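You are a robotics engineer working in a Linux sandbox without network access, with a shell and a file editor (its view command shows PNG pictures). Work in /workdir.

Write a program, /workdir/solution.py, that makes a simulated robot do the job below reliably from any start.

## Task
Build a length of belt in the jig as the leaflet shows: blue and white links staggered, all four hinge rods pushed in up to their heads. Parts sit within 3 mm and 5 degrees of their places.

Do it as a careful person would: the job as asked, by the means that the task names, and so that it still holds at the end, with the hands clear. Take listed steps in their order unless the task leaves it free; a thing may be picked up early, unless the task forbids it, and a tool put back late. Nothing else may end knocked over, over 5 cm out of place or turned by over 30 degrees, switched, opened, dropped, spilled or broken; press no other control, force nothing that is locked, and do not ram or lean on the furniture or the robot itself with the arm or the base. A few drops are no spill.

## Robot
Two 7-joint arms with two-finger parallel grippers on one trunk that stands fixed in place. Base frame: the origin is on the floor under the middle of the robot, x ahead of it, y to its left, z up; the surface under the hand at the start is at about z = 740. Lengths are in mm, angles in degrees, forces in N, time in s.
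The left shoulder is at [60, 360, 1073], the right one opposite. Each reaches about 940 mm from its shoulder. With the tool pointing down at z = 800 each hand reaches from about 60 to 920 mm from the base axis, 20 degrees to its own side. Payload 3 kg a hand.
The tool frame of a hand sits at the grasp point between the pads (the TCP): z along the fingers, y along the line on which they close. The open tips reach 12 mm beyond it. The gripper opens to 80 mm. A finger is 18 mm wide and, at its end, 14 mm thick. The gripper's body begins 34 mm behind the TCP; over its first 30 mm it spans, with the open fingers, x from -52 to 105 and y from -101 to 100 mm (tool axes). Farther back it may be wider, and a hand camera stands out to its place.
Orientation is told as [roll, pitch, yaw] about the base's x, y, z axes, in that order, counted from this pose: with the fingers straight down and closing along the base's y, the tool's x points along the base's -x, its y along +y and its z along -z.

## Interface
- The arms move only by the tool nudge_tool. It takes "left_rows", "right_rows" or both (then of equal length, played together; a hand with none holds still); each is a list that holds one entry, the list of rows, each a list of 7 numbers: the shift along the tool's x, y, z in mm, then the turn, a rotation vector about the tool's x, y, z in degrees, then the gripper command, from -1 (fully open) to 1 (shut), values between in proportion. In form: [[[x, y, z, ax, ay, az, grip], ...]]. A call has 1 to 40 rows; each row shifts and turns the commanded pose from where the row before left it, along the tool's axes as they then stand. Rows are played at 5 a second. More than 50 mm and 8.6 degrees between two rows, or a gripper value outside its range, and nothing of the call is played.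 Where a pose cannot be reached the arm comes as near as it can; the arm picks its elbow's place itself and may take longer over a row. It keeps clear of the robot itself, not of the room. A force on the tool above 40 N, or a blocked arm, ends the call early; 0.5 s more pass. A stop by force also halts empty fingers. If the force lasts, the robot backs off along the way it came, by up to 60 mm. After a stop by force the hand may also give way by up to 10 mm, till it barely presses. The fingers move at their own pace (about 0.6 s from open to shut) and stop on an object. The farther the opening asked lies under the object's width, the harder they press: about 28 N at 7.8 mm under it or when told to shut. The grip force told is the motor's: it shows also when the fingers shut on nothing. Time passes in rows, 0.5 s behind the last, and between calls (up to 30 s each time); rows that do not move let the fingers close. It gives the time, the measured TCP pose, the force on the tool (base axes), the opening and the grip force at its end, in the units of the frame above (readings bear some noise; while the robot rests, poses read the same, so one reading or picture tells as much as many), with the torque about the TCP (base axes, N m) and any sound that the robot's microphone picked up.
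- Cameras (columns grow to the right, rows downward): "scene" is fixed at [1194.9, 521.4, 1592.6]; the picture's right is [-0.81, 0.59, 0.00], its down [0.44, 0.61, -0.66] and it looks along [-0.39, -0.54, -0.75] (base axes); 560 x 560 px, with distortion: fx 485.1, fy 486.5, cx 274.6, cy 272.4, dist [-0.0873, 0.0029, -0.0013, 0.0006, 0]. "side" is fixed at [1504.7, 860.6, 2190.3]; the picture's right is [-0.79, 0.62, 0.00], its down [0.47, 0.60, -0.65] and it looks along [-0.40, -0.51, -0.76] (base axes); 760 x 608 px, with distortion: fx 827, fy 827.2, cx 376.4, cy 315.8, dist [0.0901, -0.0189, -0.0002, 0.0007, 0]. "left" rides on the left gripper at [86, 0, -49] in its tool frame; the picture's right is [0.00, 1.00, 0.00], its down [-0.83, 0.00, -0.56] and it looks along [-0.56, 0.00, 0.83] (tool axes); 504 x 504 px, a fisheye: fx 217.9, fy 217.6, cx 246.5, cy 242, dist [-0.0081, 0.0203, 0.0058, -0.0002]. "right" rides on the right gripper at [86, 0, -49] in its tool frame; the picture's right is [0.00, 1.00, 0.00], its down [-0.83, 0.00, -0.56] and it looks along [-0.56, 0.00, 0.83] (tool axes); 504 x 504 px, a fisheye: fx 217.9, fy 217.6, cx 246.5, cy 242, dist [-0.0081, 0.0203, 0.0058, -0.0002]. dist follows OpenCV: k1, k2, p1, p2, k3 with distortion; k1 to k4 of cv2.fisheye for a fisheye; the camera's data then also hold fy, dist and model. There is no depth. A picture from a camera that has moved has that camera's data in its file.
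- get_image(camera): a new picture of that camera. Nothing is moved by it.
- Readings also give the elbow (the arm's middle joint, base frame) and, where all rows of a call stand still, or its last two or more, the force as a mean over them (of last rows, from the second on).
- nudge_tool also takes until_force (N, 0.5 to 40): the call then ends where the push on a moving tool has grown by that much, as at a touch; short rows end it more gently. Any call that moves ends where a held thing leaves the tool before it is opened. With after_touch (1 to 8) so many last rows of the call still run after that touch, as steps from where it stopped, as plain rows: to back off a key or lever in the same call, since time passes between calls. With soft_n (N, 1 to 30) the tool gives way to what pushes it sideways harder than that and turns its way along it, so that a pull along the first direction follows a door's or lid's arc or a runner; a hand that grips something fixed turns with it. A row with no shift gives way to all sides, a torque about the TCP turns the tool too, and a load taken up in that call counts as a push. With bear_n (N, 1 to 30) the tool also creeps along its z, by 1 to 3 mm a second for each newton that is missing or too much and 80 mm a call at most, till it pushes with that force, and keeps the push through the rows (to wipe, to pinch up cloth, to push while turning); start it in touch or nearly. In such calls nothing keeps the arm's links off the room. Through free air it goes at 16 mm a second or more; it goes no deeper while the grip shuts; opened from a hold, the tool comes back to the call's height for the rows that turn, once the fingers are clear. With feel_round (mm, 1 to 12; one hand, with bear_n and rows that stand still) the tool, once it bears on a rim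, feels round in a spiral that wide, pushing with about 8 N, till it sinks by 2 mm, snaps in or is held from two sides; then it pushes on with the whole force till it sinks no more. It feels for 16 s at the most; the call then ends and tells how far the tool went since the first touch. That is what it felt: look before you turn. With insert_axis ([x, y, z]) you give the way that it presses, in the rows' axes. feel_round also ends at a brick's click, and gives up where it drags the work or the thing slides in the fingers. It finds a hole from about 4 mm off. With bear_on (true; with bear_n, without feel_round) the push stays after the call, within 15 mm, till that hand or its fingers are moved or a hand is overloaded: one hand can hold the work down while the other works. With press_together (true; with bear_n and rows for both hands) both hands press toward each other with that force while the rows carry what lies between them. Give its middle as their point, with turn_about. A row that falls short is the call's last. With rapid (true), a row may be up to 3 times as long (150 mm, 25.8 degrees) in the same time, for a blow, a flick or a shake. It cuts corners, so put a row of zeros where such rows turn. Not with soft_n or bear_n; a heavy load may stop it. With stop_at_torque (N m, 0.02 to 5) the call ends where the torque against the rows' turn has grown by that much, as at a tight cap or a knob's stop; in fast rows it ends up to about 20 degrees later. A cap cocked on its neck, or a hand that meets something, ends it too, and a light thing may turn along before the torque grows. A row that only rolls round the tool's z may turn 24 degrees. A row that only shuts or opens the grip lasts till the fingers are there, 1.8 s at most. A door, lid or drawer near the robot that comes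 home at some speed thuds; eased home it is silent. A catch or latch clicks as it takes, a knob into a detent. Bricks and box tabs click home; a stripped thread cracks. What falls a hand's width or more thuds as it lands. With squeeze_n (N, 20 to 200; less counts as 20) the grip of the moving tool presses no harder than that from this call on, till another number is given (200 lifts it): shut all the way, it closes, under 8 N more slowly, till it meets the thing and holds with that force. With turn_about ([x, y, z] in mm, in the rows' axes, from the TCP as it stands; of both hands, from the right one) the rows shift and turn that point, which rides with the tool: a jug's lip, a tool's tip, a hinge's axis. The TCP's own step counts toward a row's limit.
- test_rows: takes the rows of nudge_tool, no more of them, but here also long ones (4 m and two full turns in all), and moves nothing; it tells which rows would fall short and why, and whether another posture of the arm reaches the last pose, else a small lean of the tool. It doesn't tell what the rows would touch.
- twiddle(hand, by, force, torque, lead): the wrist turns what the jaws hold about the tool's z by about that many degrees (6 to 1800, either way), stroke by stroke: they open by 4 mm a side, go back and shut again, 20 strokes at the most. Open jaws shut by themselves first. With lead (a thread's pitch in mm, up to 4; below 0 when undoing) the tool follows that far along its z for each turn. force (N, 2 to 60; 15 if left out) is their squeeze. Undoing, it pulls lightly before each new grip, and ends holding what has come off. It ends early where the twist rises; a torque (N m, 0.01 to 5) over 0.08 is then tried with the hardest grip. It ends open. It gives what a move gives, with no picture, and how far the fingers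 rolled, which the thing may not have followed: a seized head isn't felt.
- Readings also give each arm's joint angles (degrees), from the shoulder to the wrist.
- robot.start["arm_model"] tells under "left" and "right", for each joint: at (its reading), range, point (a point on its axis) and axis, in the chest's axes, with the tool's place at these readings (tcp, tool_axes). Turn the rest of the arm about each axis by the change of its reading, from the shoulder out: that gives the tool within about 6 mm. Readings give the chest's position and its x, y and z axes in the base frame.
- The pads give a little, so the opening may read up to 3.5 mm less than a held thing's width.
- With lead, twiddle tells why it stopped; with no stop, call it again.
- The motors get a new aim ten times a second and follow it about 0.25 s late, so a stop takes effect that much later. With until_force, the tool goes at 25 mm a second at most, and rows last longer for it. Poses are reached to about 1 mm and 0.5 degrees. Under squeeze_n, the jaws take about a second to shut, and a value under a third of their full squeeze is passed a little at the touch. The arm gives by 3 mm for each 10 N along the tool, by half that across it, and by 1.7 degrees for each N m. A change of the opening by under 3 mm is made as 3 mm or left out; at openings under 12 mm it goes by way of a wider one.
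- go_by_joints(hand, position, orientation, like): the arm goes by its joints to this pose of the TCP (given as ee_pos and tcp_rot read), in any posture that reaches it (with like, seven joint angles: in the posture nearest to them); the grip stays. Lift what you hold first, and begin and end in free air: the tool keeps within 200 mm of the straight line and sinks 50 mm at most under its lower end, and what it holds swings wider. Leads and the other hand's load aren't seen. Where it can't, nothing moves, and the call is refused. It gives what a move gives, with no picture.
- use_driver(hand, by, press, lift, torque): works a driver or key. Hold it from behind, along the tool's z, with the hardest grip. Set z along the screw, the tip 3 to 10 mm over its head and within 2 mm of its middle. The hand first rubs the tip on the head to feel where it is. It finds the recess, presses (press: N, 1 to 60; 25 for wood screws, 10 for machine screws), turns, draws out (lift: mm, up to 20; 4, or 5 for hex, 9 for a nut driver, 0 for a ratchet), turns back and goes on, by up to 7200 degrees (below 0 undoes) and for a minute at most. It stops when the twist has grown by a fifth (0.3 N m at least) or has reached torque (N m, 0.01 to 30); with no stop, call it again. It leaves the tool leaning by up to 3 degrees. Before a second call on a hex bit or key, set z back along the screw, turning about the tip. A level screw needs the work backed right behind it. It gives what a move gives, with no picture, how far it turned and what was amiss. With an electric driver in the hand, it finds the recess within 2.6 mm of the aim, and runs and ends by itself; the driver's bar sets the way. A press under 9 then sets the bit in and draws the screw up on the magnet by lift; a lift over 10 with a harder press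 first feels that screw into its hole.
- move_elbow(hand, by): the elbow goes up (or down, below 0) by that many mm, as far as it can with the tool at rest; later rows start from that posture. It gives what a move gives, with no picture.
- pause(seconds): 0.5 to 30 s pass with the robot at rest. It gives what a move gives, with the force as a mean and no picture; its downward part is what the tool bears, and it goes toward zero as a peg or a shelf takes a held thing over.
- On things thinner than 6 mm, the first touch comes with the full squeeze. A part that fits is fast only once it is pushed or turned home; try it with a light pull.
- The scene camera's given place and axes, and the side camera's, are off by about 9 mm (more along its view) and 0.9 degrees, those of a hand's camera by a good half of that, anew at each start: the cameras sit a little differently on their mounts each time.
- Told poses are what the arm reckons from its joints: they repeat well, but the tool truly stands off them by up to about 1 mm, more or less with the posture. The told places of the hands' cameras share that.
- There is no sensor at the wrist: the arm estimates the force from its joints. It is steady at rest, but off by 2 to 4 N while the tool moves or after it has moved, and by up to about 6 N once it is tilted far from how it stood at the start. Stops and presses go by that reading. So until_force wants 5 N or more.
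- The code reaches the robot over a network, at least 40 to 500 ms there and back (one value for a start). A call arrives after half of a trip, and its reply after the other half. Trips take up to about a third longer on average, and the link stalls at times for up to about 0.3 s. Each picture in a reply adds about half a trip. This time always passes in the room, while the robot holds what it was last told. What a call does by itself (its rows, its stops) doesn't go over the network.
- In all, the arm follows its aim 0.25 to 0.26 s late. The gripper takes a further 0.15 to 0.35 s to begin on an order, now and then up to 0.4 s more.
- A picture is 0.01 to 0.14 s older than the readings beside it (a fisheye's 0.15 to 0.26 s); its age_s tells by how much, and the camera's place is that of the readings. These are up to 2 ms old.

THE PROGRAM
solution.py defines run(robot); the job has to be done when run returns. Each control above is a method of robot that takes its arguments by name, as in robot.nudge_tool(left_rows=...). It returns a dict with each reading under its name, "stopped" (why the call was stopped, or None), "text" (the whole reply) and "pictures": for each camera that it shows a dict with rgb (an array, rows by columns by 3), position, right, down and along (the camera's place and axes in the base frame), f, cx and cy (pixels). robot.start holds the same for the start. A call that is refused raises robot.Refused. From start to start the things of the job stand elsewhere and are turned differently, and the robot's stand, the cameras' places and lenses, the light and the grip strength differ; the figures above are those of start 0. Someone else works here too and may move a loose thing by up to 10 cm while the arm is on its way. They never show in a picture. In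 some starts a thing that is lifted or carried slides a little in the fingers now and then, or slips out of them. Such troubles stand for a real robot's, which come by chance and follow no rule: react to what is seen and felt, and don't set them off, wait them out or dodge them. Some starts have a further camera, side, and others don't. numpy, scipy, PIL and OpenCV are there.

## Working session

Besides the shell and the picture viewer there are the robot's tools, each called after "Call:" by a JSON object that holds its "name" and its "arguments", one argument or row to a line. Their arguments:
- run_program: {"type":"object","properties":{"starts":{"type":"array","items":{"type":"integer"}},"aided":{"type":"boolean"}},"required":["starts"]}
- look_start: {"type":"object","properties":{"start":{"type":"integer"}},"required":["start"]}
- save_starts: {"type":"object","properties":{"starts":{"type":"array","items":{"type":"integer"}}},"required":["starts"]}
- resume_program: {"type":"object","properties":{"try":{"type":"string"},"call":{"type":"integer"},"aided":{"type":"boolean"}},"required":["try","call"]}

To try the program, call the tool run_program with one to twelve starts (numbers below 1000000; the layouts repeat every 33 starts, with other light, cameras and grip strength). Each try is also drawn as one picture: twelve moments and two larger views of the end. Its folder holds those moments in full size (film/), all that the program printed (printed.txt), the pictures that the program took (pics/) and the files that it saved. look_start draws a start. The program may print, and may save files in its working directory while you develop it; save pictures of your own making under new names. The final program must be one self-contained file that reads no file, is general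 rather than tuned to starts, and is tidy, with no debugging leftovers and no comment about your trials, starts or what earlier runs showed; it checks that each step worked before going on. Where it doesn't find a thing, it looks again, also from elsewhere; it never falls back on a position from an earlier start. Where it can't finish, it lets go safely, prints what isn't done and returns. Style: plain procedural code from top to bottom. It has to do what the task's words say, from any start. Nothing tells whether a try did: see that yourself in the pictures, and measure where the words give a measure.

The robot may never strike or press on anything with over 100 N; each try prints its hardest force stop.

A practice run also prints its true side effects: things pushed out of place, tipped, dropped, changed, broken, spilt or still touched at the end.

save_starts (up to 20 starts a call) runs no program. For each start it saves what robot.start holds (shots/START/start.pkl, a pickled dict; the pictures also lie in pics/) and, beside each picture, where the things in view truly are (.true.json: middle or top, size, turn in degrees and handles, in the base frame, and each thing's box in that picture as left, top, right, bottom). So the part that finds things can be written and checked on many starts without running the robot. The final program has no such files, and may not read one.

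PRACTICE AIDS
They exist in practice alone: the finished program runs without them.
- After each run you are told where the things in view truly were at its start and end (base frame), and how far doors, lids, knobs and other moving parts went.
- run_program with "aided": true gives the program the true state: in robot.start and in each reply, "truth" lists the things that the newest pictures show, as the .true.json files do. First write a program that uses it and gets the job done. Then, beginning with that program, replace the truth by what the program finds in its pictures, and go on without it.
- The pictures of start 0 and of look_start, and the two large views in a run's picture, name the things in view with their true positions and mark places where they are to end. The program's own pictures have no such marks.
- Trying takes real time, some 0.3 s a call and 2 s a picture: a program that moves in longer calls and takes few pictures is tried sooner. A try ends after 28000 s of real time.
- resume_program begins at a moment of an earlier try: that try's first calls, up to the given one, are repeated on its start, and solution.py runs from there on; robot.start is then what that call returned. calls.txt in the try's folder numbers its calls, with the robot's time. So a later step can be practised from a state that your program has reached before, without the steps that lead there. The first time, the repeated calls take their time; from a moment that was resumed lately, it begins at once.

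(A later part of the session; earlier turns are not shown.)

```bash
cd /workdir/dev; cat p3_robot.py
```

```text
# ---------------------------------------------------------------- moving the hands

LOW_THINGS = np.array([[0, 0, 1, -TABLE - 28]])     # a part may lie anywhere on the bench
TALL_THINGS = np.array([[0, 0, 1, -TABLE - 270]])   # and the leaflet may stand anywhere, till it is found


def measured(cell, hand):
    pose = frame(cell.reading[hand + "_ee_pos"])
    pose[:3, :3] = Rotation.from_euler("xyz", cell.reading[hand + "_tcp_rot"], degrees=True).as_matrix()
    return pose @ DOWN


def apart(a, b):
    """The distance between two poses; a degree counts as a millimetre."""
    return max(norm(a[:3, 3] - b[:3, 3]), norm(turn_of(inv(a) @ b)))


def play(cell, hand, poses, still=2, **limits):
    """Takes the hand through the poses, one a row; tells whether nothing stopped it."""
    poses = np.array([cell.aim[hand], *poses])
    rows = [[*step[:3, 3], *turn_of(step)] for step in inv(poses[:-1]) @ poses[1:]] + [[0] * 6] * still
    rows = [[float(value) for value in row] + [1 - cell.opening[hand] / 40] for row in rows]
    for first in range(0, len(rows), 40):
        cell.reading = cell.robot.nudge_tool(**{hand + "_rows": [rows[first:first + 40]]}, **limits)
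        if cell.reading["stopped"] or "out of reach" in cell.reading["text"]:  #DBG
            log(cell, hand, "STOP", (cell.reading["stopped"] or "out of reach")[:70], measured(cell, hand)[:3, 3], poses[-1][:3, 3], cell.reading[hand + "_wrist_force"])  #DBG
        if cell.reading["stopped"]:
            cell.aim[hand] = measured(cell, hand)
            return False
    fell_short = "out of reach" in cell.reading["text"] and apart(poses[-1], measured(cell, hand)) > 3
    cell.aim[hand] = measured(cell, hand) if fell_short else poses[-1]
    return True


def line(cell, hand, goal, step):
    change = inv(cell.aim[hand]) @ goal
    shift, turn = change[:3, 3], turn_of(change)
    count = int(max(norm(shift) / step, norm(turn) / min(step, 6))) + 1
    return [cell.aim[hand] @ frame(shift * k / count, turn * k / count) for k in range(1, count + 1)]


def move(cell, hand, goal, step=15, still=2):
    return play(cell, hand, line(cell, hand, goal, step), still)


def rise(cell, hand, height):
    return move(cell, hand, raised(cell.aim[hand], height), 8, 0)


def creep(cell, hand, goal, force=8, step=3):
    """A slow, straight move that ends at a touch; gives the distance that is left."""
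    play(cell, hand, line(cell, hand, goal, step), 1, until_force=force)
    return norm(goal[:3, 3] - measured(cell, hand)[:3, 3])


def settle(cell, hand, goal, tolerance=0.3):
    """Brings the measured pose onto the goal, against the friction of the joints; tells whether it came close."""
    going = move(cell, hand, goal)
    for repeat in range(5):
        error = inv(measured(cell, hand)) @ goal
        if not (going and tolerance < apart(error, frame()) < 8):
            break
        going = move(cell, hand, cell.aim[hand] @ frame(0.8 * error[:3, 3], 0.8 * turn_of(error)), still=1)
    log(cell, hand, "settled", repeat, measured(cell, hand)[:3, 3] - goal[:3, 3], turn_of(measured(cell, hand) @ inv(goal)), "aim", cell.aim[hand][:3, 3] - goal[:3, 3])  #DBG
    close = going and apart(measured(cell, hand), goal) < 1.5
    cell.aim[hand] = goal if close else measured(cell, hand)
    return close


def set_fingers(cell, hand, opening):
    """Opens or shuts the fingers; gives the opening that they come to."""
    cell.opening[hand] = opening
    play(cell, hand, [], 4)
    return cell.reading[hand + "_opening"]


def holding(cell, hand):
    return cell.opening[hand] == 0 and cell.reading[hand + "_opening"] > 2.5


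def fixtures(cell):
    """What stays where it is: the jig, the leaflet, the belt so far, the rods in it and the rod rest."""
    belt = [(LINK_PLACES[k][0], cell.jig @ flat(*LINK_PLACES[k][1:], 0)) for k in cell.laid]
    rods = [("rod", cell.jig @ flat(ROD_HOME + gap, y, 7)) for y, gap in cell.gaps.items()]
    return [("jig", cell.jig), ("leaflet", cell.leaflet)] + belt + rods + cell.rests


def obstacles(cell, but=None):
    if cell.leaflet is None:
        return [TALL_THINGS]
    return solids_of(fixtures(cell) + [(part.kind, part.pose) for part in cell.loose if part is not but])


def follow(cell, hand, poses, angles, solids, carried):
    """Goes along a route by the joints, in strides as long as are clear; tells whether nothing stopped it."""
    here = 0
    while here < len(poses) - 1:
        for there in range(min(here + 16, len(poses) - 1), here, -1):
            if lift_needed(hand, np.linspace(angles[here], angles[there], 3 * (there - here)), solids, carried).max() < 2:
                break
        turns = Rotation.from_matrix((poses[there] @ DOWN)[:3, :3]).as_euler("xyz", degrees=True)
        try:
            cell.reading = cell.robot.go_by_joints(hand=hand, position=poses[there, :3, 3].tolist(),
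                                                   orientation=turns.tolist(), like=angles[there].tolist())
            cell.aim[hand] = measured(cell, hand) if cell.reading["stopped"] else poses[there]
            log(cell, hand, "  stride", here, there, len(poses) - 1, measured(cell, hand)[:3, 3] - poses[there, :3, 3], np.array(cell.reading[hand + "_joint angles"]) - angles[there], ("STOP " + cell.reading["stopped"][:70]) if cell.reading["stopped"] else "")  #DBG
        except cell.robot.Refused:
            import sys; log(cell, hand, "  REFUSED", here, there, poses[there, :3, 3], angles[there], str(sys.exc_info()[1])[:160])  #DBG
            play(cell, hand, [*line(cell, hand, poses[here], 15), *poses[here + 1:there + 1]], 0)
        if cell.reading["stopped"]:
            return False
        here = there
    return True


def travel(cell, hand, goal, work=(), part=None):
    """Brings the hand to the goal, or as low over it as is clear; tells whether nothing stopped it.

    The other hand makes way, and the elbow is set for the poses of the work with the part.
    """
    other = HANDS[hand == "left"]
    if apart(goal, parking(hand)) > 1:
        park(cell, other)
    half, held = cell.opening[hand] / 2 + 17, part if holding(cell, hand) else None
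    carried = [box(-10, 10, -half, half, -10, 12)] + ([place(inv(held.grip), UNDERSIDES[held.kind])] if held else [])
    solids = obstacles(cell, held) + [LOW_THINGS]
    swing = min(SWINGS, key=lambda swing: effort(hand, work or [goal], obstacles(cell, part), [swing]).max())
    ends = np.array([cell.reading[hand + "_joint angles"], joints_for(hand, goal[None], swing)[0][0]])
    lift = max(lift_needed(hand, ends, solids, carried)[1], 0)
    for berth in (16, 8, 0):
        if lift_needed(hand, ends, widened(solids, berth)[:2], carried).max() < 50:
            break
    solids = widened(solids, berth)
    poses, angles = route(hand, station(hand, cell.aim[hand], ends[0]), station(hand, goal, ends[1]), solids, carried)
    log(cell, hand, "travel", goal[:3, 3], yaw_of(goal), "rows", len(poses), "top", poses[:, 2, 3].max(), "swing", swing, "lift", lift, "berth", berth)  #DBG
    return (move(cell, hand, poses[0], 12, 0) and follow(cell, hand, poses, angles, solids, carried)
            and move(cell, hand, raised(goal, min(lift, poses[-1, 2, 3] - goal[2, 3]))))


def parking(hand):
    return tool_at(430, 500 * SIDE[hand], TABLE + 330, -15 * SIDE[hand])


def park(cell, hand):
    for repeat in range(3):
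        if apart(cell.aim[hand], parking(hand)) > 20:
            travel(cell, hand, parking(hand))


# ---------------------------------------------------------------- looking

OVERVIEWS = [(500, 290, 0), (770, 230, 0), (420, 180, -100), (640, 450, 0), (700, 170, -130), (400, 480, 60)]


def camera_pose(picture):
    pose = frame(picture["position"])
    pose[:3, :3] = Rotation.from_matrix(np.array([picture[key] for key in ("right", "down", "along")]).T).as_matrix()
    return pose


def view_of(cell, hand, picture):
    tool = measured(cell, hand)
    return dict(picture, image=picture["rgb"].astype(np.float32), hand=hand, tool=tool, eye=tool @ cell.mount[hand],
                gripper=gripper_planes(cell.reading[hand + "_opening"]), fields={})


def look(cell, hand):
    view = view_of(cell, hand, cell.robot.get_image(camera=hand)["pictures"][hand])
    keep(cell, view)  #DBG
    return view


def vantage(cell, hand, point, height, twist):
    """A pose within reach from which the hand's camera sees the point from about this height."""
    yaw, towards = heading_of(hand, point) + SIDE[hand] * twist, np.r_[unit((shoulder_of(hand) - point)[:2]), 0]
    choices = list(itertools.product((0, 20, -20, 40, -40), (0, 15), (0, 25, 50, 80, 120, 180), (0, 50, 120, 200)))
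    poses = np.array([tool_at(*(point + back * towards + (0, 0, up)), yaw + turn, pitch)
                      for turn, pitch, back, up in choices]) @ frame((0.65 * height - 86, 0, 49 - height))
    angles, misses = joints_for(hand, poses, 0)
    costs = np.minimum(strain(hand, angles, misses), 500) + misses + abs(np.array(choices)) @ (0.5, 0.5, 0.6, 1)
    costs += 4 * np.maximum(lift_needed(hand, angles, obstacles(cell), [box(-10, 10, -57, 57, 0, 12)]) + 30, 0)
    return poses[costs.argmin()]


def look_at(cell, hand, point, height, twist=-40):
    cell.opening[hand] = 80
    travel(cell, hand, vantage(cell, hand, point, height, twist))
    return look(cell, hand)


def overview(cell, hand, x, y, yaw):
    """A picture from high over the bench, where nothing is in the hand's way."""
    cell.opening[hand] = 80
    travel(cell, hand, tool_at(x, SIDE[hand] * y, TABLE + 325, SIDE[hand] * yaw))
    return look(cell, hand)


def screens(cell, but=None):
    """The fixed things that may hide a part."""
    return [(kind, pose) for kind, pose in fixtures(cell) if kind in SHAPES and (but is None or apart(pose, but) > 10)]


def jig_in(cell, view, others=()):
    """The jig's pose as this picture shows it, if it shows enough of it; else its known pose."""
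    others = screens(cell, cell.jig) + list(others)
    pose, quality = max((fit([view], "jig", raised(cell.jig, height), (2, 2, 1.5, 0.2, 0.2, 0.4), others)
                         for height in (0, -1.5, 1.5)), key=lambda entry: entry[1])
    mark(cell, view, "jig", pose)  #DBG
    log(cell, view["hand"], "  jig", (inv(cell.jig) @ pose)[:3, 3], turn_of(inv(cell.jig) @ pose), quality)  #DBG
    return pose if quality > 0.4 else cell.jig


def calibrate(cell, views, doubt):
    """Finds how the cameras sit on the hands and where the jig is, from pictures of the jig."""
    sightings, others, freedom = [], [("leaflet", cell.leaflet)], (5, 5, 5, 1, 1, 2)
    for view in views:
        pose, quality = max((best_fit([view], "jig", [raised(cell.jig, height)], 1.5 * doubt, others, freedom)
                             for height in np.linspace(-doubt, doubt, 9)), key=lambda entry: entry[1])
        pose, quality = fit([view], "jig", pose, freedom, others)
        log(cell, view["hand"], "sighting", pose[:3, 3], quality)  #DBG
        if quality > 0.4 and in_sight(view, place(pose, SHAPES["jig"]["points"]), others).mean() > 0.6:
            sightings.append((view, inv(view["eye"]) @ pose))

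    def unpack(values):
        mounts = {hand: cell.told_mount[hand] @ frame(*change)
                  for hand, change in zip(HANDS, values[:12].reshape(2, 2, 3))}
        return mounts, flat(values[12], values[13], TABLE + JIG_HEIGHT, values[14])

    def errors(values):
        mounts, jig = unpack(values)
        terms = [values[:12] / np.tile((5, 5, 5, 0.5, 0.5, 0.5), 2)]
        for view, seen in sightings:
            miss, far = inv(jig) @ view["tool"] @ mounts[view["hand"]] @ seen, (norm(seen[:3, 3]) / 300) ** 2
            terms += [miss[:3, 3] / (0.4 + 0.5 * far), turn_of(miss) / (0.12 + 0.12 * far)]
        return np.concatenate(terms)

    solution = least_squares(errors, np.r_[np.zeros(12), cell.jig[:2, 3], yaw_of(cell.jig)], loss="soft_l1")
    cell.mount, cell.jig = unpack(solution.x)
    log(cell, "", "calibrated", solution.x, "rms", np.sqrt(np.mean(solution.fun[12:] ** 2)))  #DBG
    for view in views:
        view["eye"] = view["tool"] @ cell.mount[view["hand"]]


def overlaps(a, b):
    """Whether two finds take up the same room, so that only one of them can be real."""
    cores = [place(part.pose, [(-x, 0, 0) for x in range(0, 160, 10)] if part.kind == "rod" else
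                   [(x, 0, 7) for x in np.linspace(-1, 1, 7) * (12.5 * CELLS[part.kind] - 15)]) for part in (a, b)]
    return norm((cores[0][:, None] - cores[1])[..., :2], axis=2).min() < (14 if "rod" in (a.kind, b.kind) else 32)


def lacking(cell):
    """The kinds of part of which fewer are known than are still needed."""
    needed = [kind for k, (kind, _, _) in enumerate(LINK_PLACES) if k not in cell.laid]
    needed += ["rod" for y in HINGES if y not in cell.gaps]
    known = [part.kind for part in cell.loose]
    return [kind for kind in ("blue", "rod", "white") if known.count(kind) < needed.count(kind)]


def take_stock(cell, views):
    """Adds the lacking parts that these pictures show on the bench to those that are known."""
    for kind in lacking(cell):
        finds, others = [], screens(cell)
        for view in views:
            found = find_rods(view, others) if kind == "rod" else find_links(view, kind, TABLE, others)
            finds += [(quality - norm(pose[:3, 3] - view["eye"][:3, 3]) / 2000, pose) for pose, quality in found]
        for score, pose in sorted(finds, key=lambda find: -find[0]):
            part = SimpleNamespace(kind=kind, pose=pose, score=score, misses=0)
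            doubted = [other for other in cell.doubted if other.kind == kind and apart(other.pose, pose) < 10]
            if (kind in lacking(cell) and not doubted and not any(overlaps(part, known) for known in cell.loose)
                    and room_at(solids_of(fixtures(cell)[:2]), pose[:3, 3] + (0, 0, 3)) > 3):
                cell.loose.append(part)
                log(cell, "", "found", kind, pose[:3, 3], yaw_of(pose), score)  #DBG


def survey(cell, overviews=OVERVIEWS):
    """Looks over the bench, from one place after another, till no part is lacking."""
    for first, hand in itertools.product(range(0, len(overviews), 2), HANDS):
        for x, y, yaw in overviews[first:first + 2]:
            if lacking(cell):
                take_stock(cell, [overview(cell, hand, x, y, yaw)])


def get_bearings(cell):
    """Finds the jig and the leaflet, calibrates the cameras and finds the parts; tells whether the jig was found."""
    views = [view_of(cell, hand, cell.reading["pictures"][hand]) for hand in HANDS]
    for first in range(0, len(OVERVIEWS), 2):
        views += [overview(cell, hand, *spot) for hand in HANDS for spot in OVERVIEWS[first:first + 2]]
        jig, quality = find_jig(views)
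        if quality > 0.4:
            break
    else:
        return False
    cell.jig = flat(*jig[:2, 3], TABLE + JIG_HEIGHT, yaw_of(jig))
    cell.leaflet, score = find_leaflet(views, cell.jig)
    log(cell, "", "jig", jig[:3, 3], yaw_of(jig), quality, "leaflet", cell.leaflet[:3, 3], yaw_of(cell.leaflet), score)  #DBG
    close = [look_at(cell, hand, cell.jig[:3, 3], 150, twist) for hand in HANDS[::-1] for twist in (60, -40, -140)]
    for doubt in (16, 4):
        calibrate(cell, views + close, doubt)
    cell.leaflet, score = find_leaflet(views, cell.jig)
    log(cell, "", "leaflet", cell.leaflet[:3, 3], yaw_of(cell.leaflet), score)  #DBG
    take_stock(cell, views[2:] + close[1::3])
    survey(cell, OVERVIEWS[2:])
    cell.rests = [("rest", part.pose) for part in cell.loose if part.kind == "rod" and on_rest(part.pose)]
    return True
```

```bash
cd /workdir/dev; cat p4_task.py; cat p9_debug.py; cat build.py
```

```text
# ---------------------------------------------------------------- handling the parts

GRIP_WIDTHS = {"blue": (3.5, 9), "white": (3.5, 9), "rod": (9, 13.5)}   # what the fingers read on a rib or a head


def forget(cell, part):
    cell.loose = [other for other in cell.loose if other is not part]


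def surroundings(cell, but=None):
    return screens(cell) + [(part.kind, part.pose) for part in cell.loose if part is not but]


def find_again(cell, hand, part):
    """Looks for a part that is not where it was: nearby from three sides, then all over the bench."""
    log(cell, hand, "FIND AGAIN", part.kind, part.pose[:3, 3])  #DBG
    forget(cell, part)
    middle, views = place(part.pose, BOUNDS[part.kind].mean(0)), []
    for twist in (-40, -130, 50):
        if part.kind in lacking(cell):
            views.append(look_at(cell, hand, np.r_[middle[:2], TABLE], 190, twist))
            take_stock(cell, views[-1:])
    survey(cell)


def close_fit(cell, view, part):
    """The pose of a loose part in a close picture, and the quality of the fit."""
    others, rod = surroundings(cell, part), part.kind == "rod"
    poses = [part.pose @ flat(0, 0, 0, turn) for turn in (0, -4, 4, -8, 8)]
    if rod:
        poses += [pose @ flat(8 - ROD_TIP, 0, 0, 180) for pose in poses]
    level = best_fit([view], part.kind, poses, 12 if rod else 28, others, ROLLING if rod else LEVEL)
    aslant = fit([view], part.kind, level[0], TUMBLING if rod else LOOSE, others)
    mark(cell, view, part.kind, (aslant if level[1] < min(0.55, aslant[1] - 0.1) else level)[0])  #DBG
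    log(cell, view["hand"], "close", part.kind, level[0][:3, 3], yaw_of(level[0]), "moved", apart(level[0], part.pose), level[1], "aslant", (inv(level[0]) @ aslant[0])[:3, 3], turn_of(inv(level[0]) @ aslant[0]), aslant[1])  #DBG
    return aslant if level[1] < min(0.55, aslant[1] - 0.1) else level


def let_go(cell, hand, opening):
    set_fingers(cell, hand, opening)
    rise(cell, hand, 45)


def pick_up(cell, part, plan):
    """Looks at the part from just above it and grips it; tells whether the hand holds it."""
    hand = plan.hand
    cell.opening[hand] = max(plan.opening, 44)
    part.misses += 1
    if not travel(cell, hand, raised(plan.start @ plan.grip, 45), [plan.start @ plan.grip], part):
        return False
    pose, quality = close_fit(cell, look(cell, hand), part)
    if quality < 0.5 or part.misses > 4:
        cell.doubted.append(part)
        find_again(cell, hand, part)
        return False
    start, shifted, part.pose = pose @ inv(part.pose) @ plan.start, apart(pose, part.pose), pose
    if shifted > 10:
        return False
    cell.opening[hand] = plan.opening
    settle(cell, hand, start @ flat(0, 0, 19) @ plan.grip, 0.7)
    left = creep(cell, hand, start @ plan.grip)
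    log(cell, hand, "down", left, measured(cell, hand)[:3, 3] - (start @ plan.grip)[:3, 3])  #DBG
    if left < 3.5 and GRIP_WIDTHS[part.kind][0] < set_fingers(cell, hand, 0) < GRIP_WIDTHS[part.kind][1]:
        log(cell, hand, "gripped", cell.reading[hand + "_opening"], cell.reading[hand + "_grasp_force"], cell.reading[hand + "_wrist_force"])  #DBG
        part.grip, part.misses = plan.hold, 0
        return True
    log(cell, hand, "MISSED", cell.reading[hand + "_opening"])  #DBG
    let_go(cell, hand, plan.opening)
    return False


def carry(cell, hand, part, goal, work):
    """Carries the held part to the goal, or as low over it as is clear; tells whether it got there."""
    for repeat in range(3):
        if holding(cell, hand):
            if travel(cell, hand, goal @ part.grip, [pose @ part.grip for pose in work], part):
                return holding(cell, hand)
            set_fingers(cell, hand, 0)
    return False


def see_in_hand(cell, view, part):
    """Measures how the part sits in the fingers, for it may have slid; tells whether it is seen there."""
    pose = view["tool"] @ inv(part.grip)
    if part.kind == "rod":
        view = dict(view, gripper=gripper_planes(18))
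        near = fit([view], "rod", pose, (3, 1, 2, 0.01, 2, 0.7))
        poses = [pose @ frame((0, 0, up), (0, tip, 0)) for up in (-8, -4, 0, 4) for tip in range(-12, 13)]
        far = best_fit([view], "rod", poses, 9, (), (3, 1, 3, 0.01, 3, 0.7), 8)
    else:
        near = fit([view], part.kind, pose, (3, 1.5, 2, 1.5, 3, 1.5))
        poses = [pose @ frame((0, 0, rib), (0, tip, 0)) @ flat(0, 0, -21) for rib in (21, 17) for tip in range(-24, 25, 4)]
        far = near if near[1] > 0.6 else best_fit([view], part.kind, poses, 14, (), LOOSE, 5)
    found, quality = far if far[1] > near[1] + 0.1 else near
    mark(cell, view, part.kind, found)  #DBG
    log(cell, view["hand"], "in hand", part.kind, (inv(pose) @ found)[:3, 3], turn_of(inv(pose) @ found), near[1], far[1])  #DBG
    if quality > 0.35:
        part.grip = inv(found) @ view["tool"]
    return quality > 0.35 and holding(cell, view["hand"])


def set_down(cell, hand, part, spot):
    """Sets the held part down on this spot; where it has got elsewhere, it is looked for."""
    if carry(cell, hand, part, raised(spot, 36), [spot]):
        see_in_hand(cell, look(cell, hand), part)
        settle(cell, hand, raised(spot, 12) @ part.grip, 1)
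    if holding(cell, hand):
        creep(cell, hand, raised(cell.aim[hand], (spot @ part.grip)[2, 3] - 1 - cell.aim[hand][2, 3]))
    part.pose = measured(cell, hand) @ inv(part.grip)
    placed = holding(cell, hand) and apart(part.pose, spot) < 4
    log(cell, hand, "set down" if placed else "LOST", part.kind, part.pose[:3, 3], place(inv(cell.jig), part.pose[:3, 3]))  #DBG
    let_go(cell, hand, 30)
    if placed:
        part.pose = spot
    else:
        find_again(cell, hand, part)


# ---------------------------------------------------------------- the links

def lay_link(cell, hand, part, end):
    """Lowers the held link into the jig, steering by the link and the jig in one picture; tells whether it is in."""
    if not carry(cell, hand, part, raised(end, 36), [end]):
        return False
    for attempt in range(8):
        view = look(cell, hand)
        if not see_in_hand(cell, view, part):
            break
        jig = jig_in(cell, view, [(part.kind, view["tool"] @ inv(part.grip))])
        goal = jig @ inv(cell.jig) @ end @ part.grip
        off = apart(view["tool"], raised(goal, 18))
        if off > 6:
            move(cell, hand, raised(goal, max(view["tool"][2, 3] - goal[2, 3], 18)), still=0)
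        if settle(cell, hand, raised(goal, 18)) and off < 2:
            creep(cell, hand, raised(goal, -0.6), 7, 2)
            log(cell, hand, "lowered", measured(cell, hand)[:3, 3] - goal[:3, 3], cell.reading[hand + "_wrist_force"])  #DBG
            if holding(cell, hand) and measured(cell, hand)[2, 3] - goal[2, 3] < 2:
                let_go(cell, hand, 18)
                return True
            move(cell, hand, raised(goal, 18), 5)
    return False


def seated(cell, view, jig, k):
    """Whether the picture shows a link lying properly in place k."""
    kind, x, y = LINK_PLACES[k]
    goal = jig @ flat(x, y, 0)
    pose, quality = fit([view], kind, goal, (2, 2, 2, 2, 2, 2), screens(cell, goal))
    error = inv(goal) @ pose
    mark(cell, view, kind, pose)  #DBG
    log(cell, view["hand"], "SEAT", k, error[:3, 3], turn_of(error), quality)  #DBG
    return quality > 0.45 and norm(error[:3, 3]) < 2.8 and norm(turn_of(error)) < 4


def check_links(cell, hand, places, twists):
    """Looks at laid links from one side after another; one that is not seen in its place counts as loose again."""
    for twist in twists:
        if places:
            middle = place(cell.jig, [(*LINK_PLACES[k][1:], 14) for k in places]).mean(0)
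            view = look_at(cell, hand, middle, 130, twist) if twist else look(cell, hand)
            jig = jig_in(cell, view)
            places = [k for k in places if not seated(cell, view, jig, k)]
    for k in places:
        cell.laid.remove(k)
        kind, x, y = LINK_PLACES[k]
        find_again(cell, hand, SimpleNamespace(kind=kind, pose=cell.jig @ flat(x, y, 0)))


def choose_link(cell, k):
    """The link to handle next and its plan; one that lies awkwardly is first brought to a better spot."""
    kind, x, y = LINK_PLACES[k]
    goal, solids = cell.jig @ flat(x, y, 0), obstacles(cell)
    links = [part for part in cell.loose if part.kind in CELLS]
    fallen = [part for part in links if part.pose[2, 3] > TABLE + 3]
    for part in fallen or links:
        if fallen and part.kind != kind or plan_transfers([part.pose], part.pose, solids)[0].cost > 140:
            plan = plan_fetch(part.kind, part.pose, cell.jig, cell.jig, obstacles(cell, part))
            if plan.cost < np.inf:
                return part, plan
    links = [part for part in fallen or links if part.kind == kind]
    *plans, ideal = plan_transfers([part.pose for part in links] + [goal], goal, solids)
    for part, plan in sorted(zip(links, plans), key=lambda pair: pair[1].cost + 5 * pair[0].misses - 20 * pair[0].score):
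        if plan.cost > ideal.cost + 50:
            plan = cheapest([plan, plan_fetch(kind, part.pose, goal, cell.jig, obstacles(cell, part))])
        if plan.cost < np.inf:
            return part, plan
    return None, None


def look_afresh(cell):
    cell.loose, cell.doubted = [], []
    survey(cell)


def lay_next_link(cell):
    """One go at the first empty place; tells whether there was a link to try."""
    k = min(set(range(len(LINK_PLACES))) - set(cell.laid))
    part, plan = choose_link(cell, k)
    if part is None:
        return False
    hand = plan.hand
    log(cell, hand, "PLAN", k, part.kind, part.pose[:3, 3], "cost", plan.cost, turn_of(plan.grip @ DOWN), plan.grip[0, 3], "to", plan.end[:3, 3])  #DBG
    if not pick_up(cell, part, plan):
        return True
    if plan.end[2, 3] < TABLE + JIG_HEIGHT / 2:
        set_down(cell, hand, part, plan.end)
    elif lay_link(cell, hand, part, plan.end):
        forget(cell, part)
        cell.laid.append(k)
        check_links(cell, hand, [k], (None, -40, -130))
        if len(cell.laid) == len(LINK_PLACES):
            check_links(cell, hand, list(cell.laid), (-40, -130, 50))
    else:
        solids, link = obstacles(cell, part), measured(cell, hand) @ inv(part.grip)
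        spots = free_spots(part.kind, link, plan.end, cell.jig, solids)
        set_down(cell, hand, part, best_spot(hand, measured(cell, hand), part.grip, spots, solids)[0])
    return True


# ---------------------------------------------------------------- the rods

# Where a rod's tip butts against a knuckle, the rod is tried again, turned by these angles about its head.
PECKS = [(0, 0), (0, 0), (-1, 0), (1, 0), (0, 1), (0, -1), (-1, 1), (-1, -1), (1, 1), (1, -1), (-2, 0), (2, 0)]


def line_up(cell, hand, part, hinge):
    """Sets the held rod on the hinge line, its tip just before the belt; gives that line as the camera sees it."""
    for repeat in range(5):
        view = look(cell, hand)
        if not see_in_hand(cell, view, part):
            return None
        seen = jig_in(cell, view) @ inv(cell.jig) @ hinge
        tip = place(inv(seen) @ view["tool"] @ inv(part.grip), (-ROD_TIP, 0, 0))
        log(cell, hand, "tip", tip)  #DBG
        if tip[0] > 8:
            move(cell, hand, seen @ flat(ROD_TIP + tip[0], 0, 0) @ part.grip, still=0)
        settle(cell, hand, seen @ flat(ROD_TIP, 0, 0) @ part.grip, 0.4)
        if norm(tip) < 2:
            break
    return seen


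def thread_rod(cell, hand, part, hinge):
    """Feeds the held rod along the hinge line till the fingers come to the jig; gives how far it still sticks out."""
    if not carry(cell, hand, part, hinge @ flat(ROD_TIP + 18, 0, 0), [hinge @ flat(x, 0, 0) for x in THREADING]):
        return None
    gap, seen = ROD_TIP, hinge
    for count, peck in enumerate(PECKS):
        if gap == ROD_TIP:
            seen = line_up(cell, hand, part, hinge)
        if seen is None or not holding(cell, hand):
            break
        grip, last = frame(turn=(0, *peck)) @ part.grip, 21 - part.grip[0, 3]
        settle(cell, hand, seen @ flat(gap, 0, 0) @ grip, 0.4)
        for goal, force, step in ((ROD_TIP - 22, 9, 2), (last, 12 + 2 * min(count, 7), 3)):
            if goal < gap:
                gap = goal + creep(cell, hand, seen @ flat(goal, 0, 0) @ grip, force, step)
                log(cell, hand, "threading", peck, goal, gap, cell.reading[hand + "_wrist_force"])  #DBG
            if gap > goal + 3:
                break
        if gap < last + 3 and holding(cell, hand):
            return gap
        gap = min(gap + 12, ROD_TIP)
        move(cell, hand, seen @ flat(gap, 0, 0) @ grip, 4)
    if holding(cell, hand) and gap < ROD_TIP:
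        move(cell, hand, seen @ flat(ROD_TIP, 0, 0) @ part.grip, 5)
    return None


def measure_rod(cell, hand, y):
    """Looks how far the rod at this hinge sticks out, and notes it; tells whether there is one."""
    head = place(cell.jig, (ROD_HOME + cell.gaps.pop(y, 60), y, 7))
    for twist in (None, -40, -130, 50):
        view = look_at(cell, hand, head, 120, twist) if twist else look(cell, hand)
        hinge = jig_in(cell, view) @ flat(ROD_HOME, y, 7)
        poses = [hinge @ flat(gap, 0, 0) for gap in np.arange(-4, ROD_TIP - 15, 3)]
        pose, quality = best_fit([view], "rod", poses, 1, screens(cell), (5, 1, 1, 0.01, 0.5, 0.5), 5)
        mark(cell, view, "rod", pose)  #DBG
        log(cell, hand, "ROD GAP", y, (inv(hinge) @ pose)[:3, 3], quality)  #DBG
        if quality > 0.45:
            cell.gaps[y] = (inv(hinge) @ pose)[0, 3]
            return True
    return False


def start_rod(cell, y):
    """One go at putting a rod into this hinge; tells whether there was a rod to try."""
    hinge = cell.jig @ flat(ROD_HOME, y, 7)
    plan = plan_rod([part for part in cell.loose if part.kind == "rod"], hinge, obstacles(cell))
    if plan.cost == np.inf:
        return False
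    hand, part, cell.last_hand = plan.hand, plan.part, plan.hand
    log(cell, hand, "PLAN ROD", y, part.pose[:3, 3], plan.cost, "roll", turn_of(inv(hinge) @ plan.end)[0], turn_of(HALF_TURN @ plan.grip @ DOWN))  #DBG
    if not pick_up(cell, part, plan):
        return True
    gap = thread_rod(cell, hand, part, plan.end)
    if gap is None and holding(cell, hand):
        set_down(cell, hand, part, part.pose)
        return True
    part.pose = measured(cell, hand) @ inv(part.grip)
    forget(cell, part)
    set_fingers(cell, hand, 24)
    if gap is None:
        rise(cell, hand, 45)
        if not (abs(place(inv(hinge), part.pose[:3, 3]))[1:].max() < 5 and measure_rod(cell, hand, y)):
            find_again(cell, hand, part)
    else:
        move(cell, hand, frame(25 * hinge[:3, 0]) @ cell.aim[hand], 8)
        cell.gaps[y] = gap
    return True


def push_rod(cell, y, force):
    """Pushes on the head of the rod in this hinge with the shut fingers, then looks at it."""
    hinge, gap = cell.jig @ flat(ROD_HOME, y, 7), cell.gaps[y]
    plan = plan_push(hinge, gap, obstacles(cell), cell.last_hand)
    hand, behind = plan.hand, hinge @ flat(gap + 12, 0, 0) @ plan.grip
    cell.opening[hand] = 0
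    if plan.cost < np.inf and travel(cell, hand, behind, [behind, hinge @ plan.grip]):
        settle(cell, hand, behind, 0.7)
        left = creep(cell, hand, hinge @ flat(-6, 0, 0) @ plan.grip, force, 2)
        log(cell, hand, "pushed", left - 6, cell.reading[hand + "_wrist_force"])  #DBG
        cell.gaps[y] = max(left - 6, 0)
        move(cell, hand, frame(15 * hinge[:3, 0]) @ cell.aim[hand], 5, 0)
        rise(cell, hand, 45)
    if not measure_rod(cell, hand, y):
        find_again(cell, hand, SimpleNamespace(kind="rod", pose=hinge @ flat(gap, 0, 0)))


# ---------------------------------------------------------------- the job

def open_hinges(cell):
    return [y for y in HINGES if cell.gaps.get(y, ROD_TIP) > 1]


def build_belt(cell):
    """Works through the leaflet's steps; a step that didn't work comes up again."""
    fresh_looks, pushes = 0, dict.fromkeys(HINGES, 0)
    for step in range(60):
        if len(cell.laid) < len(LINK_PLACES):
            found = lay_next_link(cell)
        elif not open_hinges(cell):
            return
        elif open_hinges(cell)[0] in cell.gaps:
            y = open_hinges(cell)[0]
            if pushes[y] == 4:
                return
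            push_rod(cell, y, 12 + 6 * pushes[y])
            pushes[y] += 1
        else:
            found = start_rod(cell, open_hinges(cell)[0])
        if not found:
            if fresh_looks == 3:
                return
            look_afresh(cell)
            fresh_looks += 1


def run(robot):
    ARMS.update({hand: read_arm(robot.start, hand) for hand in HANDS})
    cell = SimpleNamespace(robot=robot, reading=robot.start, opening=dict.fromkeys(HANDS, 80), last_hand=HANDS[0],
                           jig=None, leaflet=None, rests=[], loose=[], doubted=[], laid=[], gaps={})
    cell.aim = {hand: measured(cell, hand) for hand in HANDS}
    cell.told_mount = {hand: inv(cell.aim[hand]) @ camera_pose(robot.start["pictures"][hand]) for hand in HANDS}
    cell.mount = dict(cell.told_mount)
    if get_bearings(cell):
        build_belt(cell)
    else:
        print("Not done: the jig was not found.")
    for hand in HANDS:
        park(cell, hand)
    for k, (kind, _, _) in enumerate(LINK_PLACES):
        if k not in cell.laid:
            print(f"Not done: the {kind} link of row {k // 2 + 1} is not in its place.")
    for y in open_hinges(cell):
        print(f"Not done: the rod behind row {HINGES.index(y) + 1} is not pushed home.")


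import pickle, time, traceback
KEPT = []
T0 = time.time()
LOG = open("log.txt", "w") if __name__ != "offline" else None
CALLS = []


class Spy:
    def __init__(self, robot):
        self.inner, self.start, self.Refused = robot, robot.start, robot.Refused

    def __getattr__(self, name):
        def call(**arguments):
            reply = getattr(self.inner, name)(**arguments)
            CALLS.append((name, arguments, {k: v for k, v in reply.items() if k != "pictures"}))
            for text in reply["text"].split("\n"):
                if any(word in text for word in ("leant", "thud", "blocked", "left the", "sound", "click", "knock")):
                    print(f"{reply['clock']:.0f}s call {len(CALLS)} NOTE", text[:200], file=LOG, flush=True)
            return reply
        return call


def log(cell, hand, *items):
    def show(v):
        if isinstance(v, (float, np.floating)): return f"{v:.2f}"
        if isinstance(v, np.ndarray): return "[" + " ".join(f"{x:.1f}" for x in v.ravel()) + "]"
        return str(v)
    print(f"{cell.reading['clock']:.0f}s c{len(CALLS)} #{len(KEPT)} {hand[:1]}", *map(show, items), file=LOG, flush=True)


def keep(cell, view):
    view["number"] = len(KEPT)
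    KEPT.append(dict({k: v for k, v in view.items() if k not in ("image", "fields")}, marks=[], laid=list(cell.laid), jig=cell.jig, leaflet=cell.leaflet, clock=cell.reading["clock"]))


def mark(cell, view, kind, pose):
    KEPT[view["number"]]["marks"].append((kind, pose))


inner_run = run


def run(robot):
    try:
        inner_run(Spy(robot))
    finally:
        print("real time", round(time.time() - T0), "cpu", round(time.process_time()))
        pickle.dump(KEPT, open("views.pkl", "wb"))
        pickle.dump(({k: v for k, v in robot.start.items() if k != "pictures"}, CALLS), open("calls.pkl", "wb"))
import sys
final=len(sys.argv)>1 and sys.argv[1]=='final'
s=''.join(open(f'/workdir/dev/{p}.py').read() for p in ['p1_vision','p2_arm','p3_robot','p4_task'])
if final: s=''.join(l for l in s.splitlines(True) if not l.rstrip().endswith('#DBG'))
else: s+=open('/workdir/dev/p9_debug.py').read()
compile(s,'solution.py','exec'); open('/workdir/solution.py','w').write(s); print(len(s.splitlines()),'lines')
```

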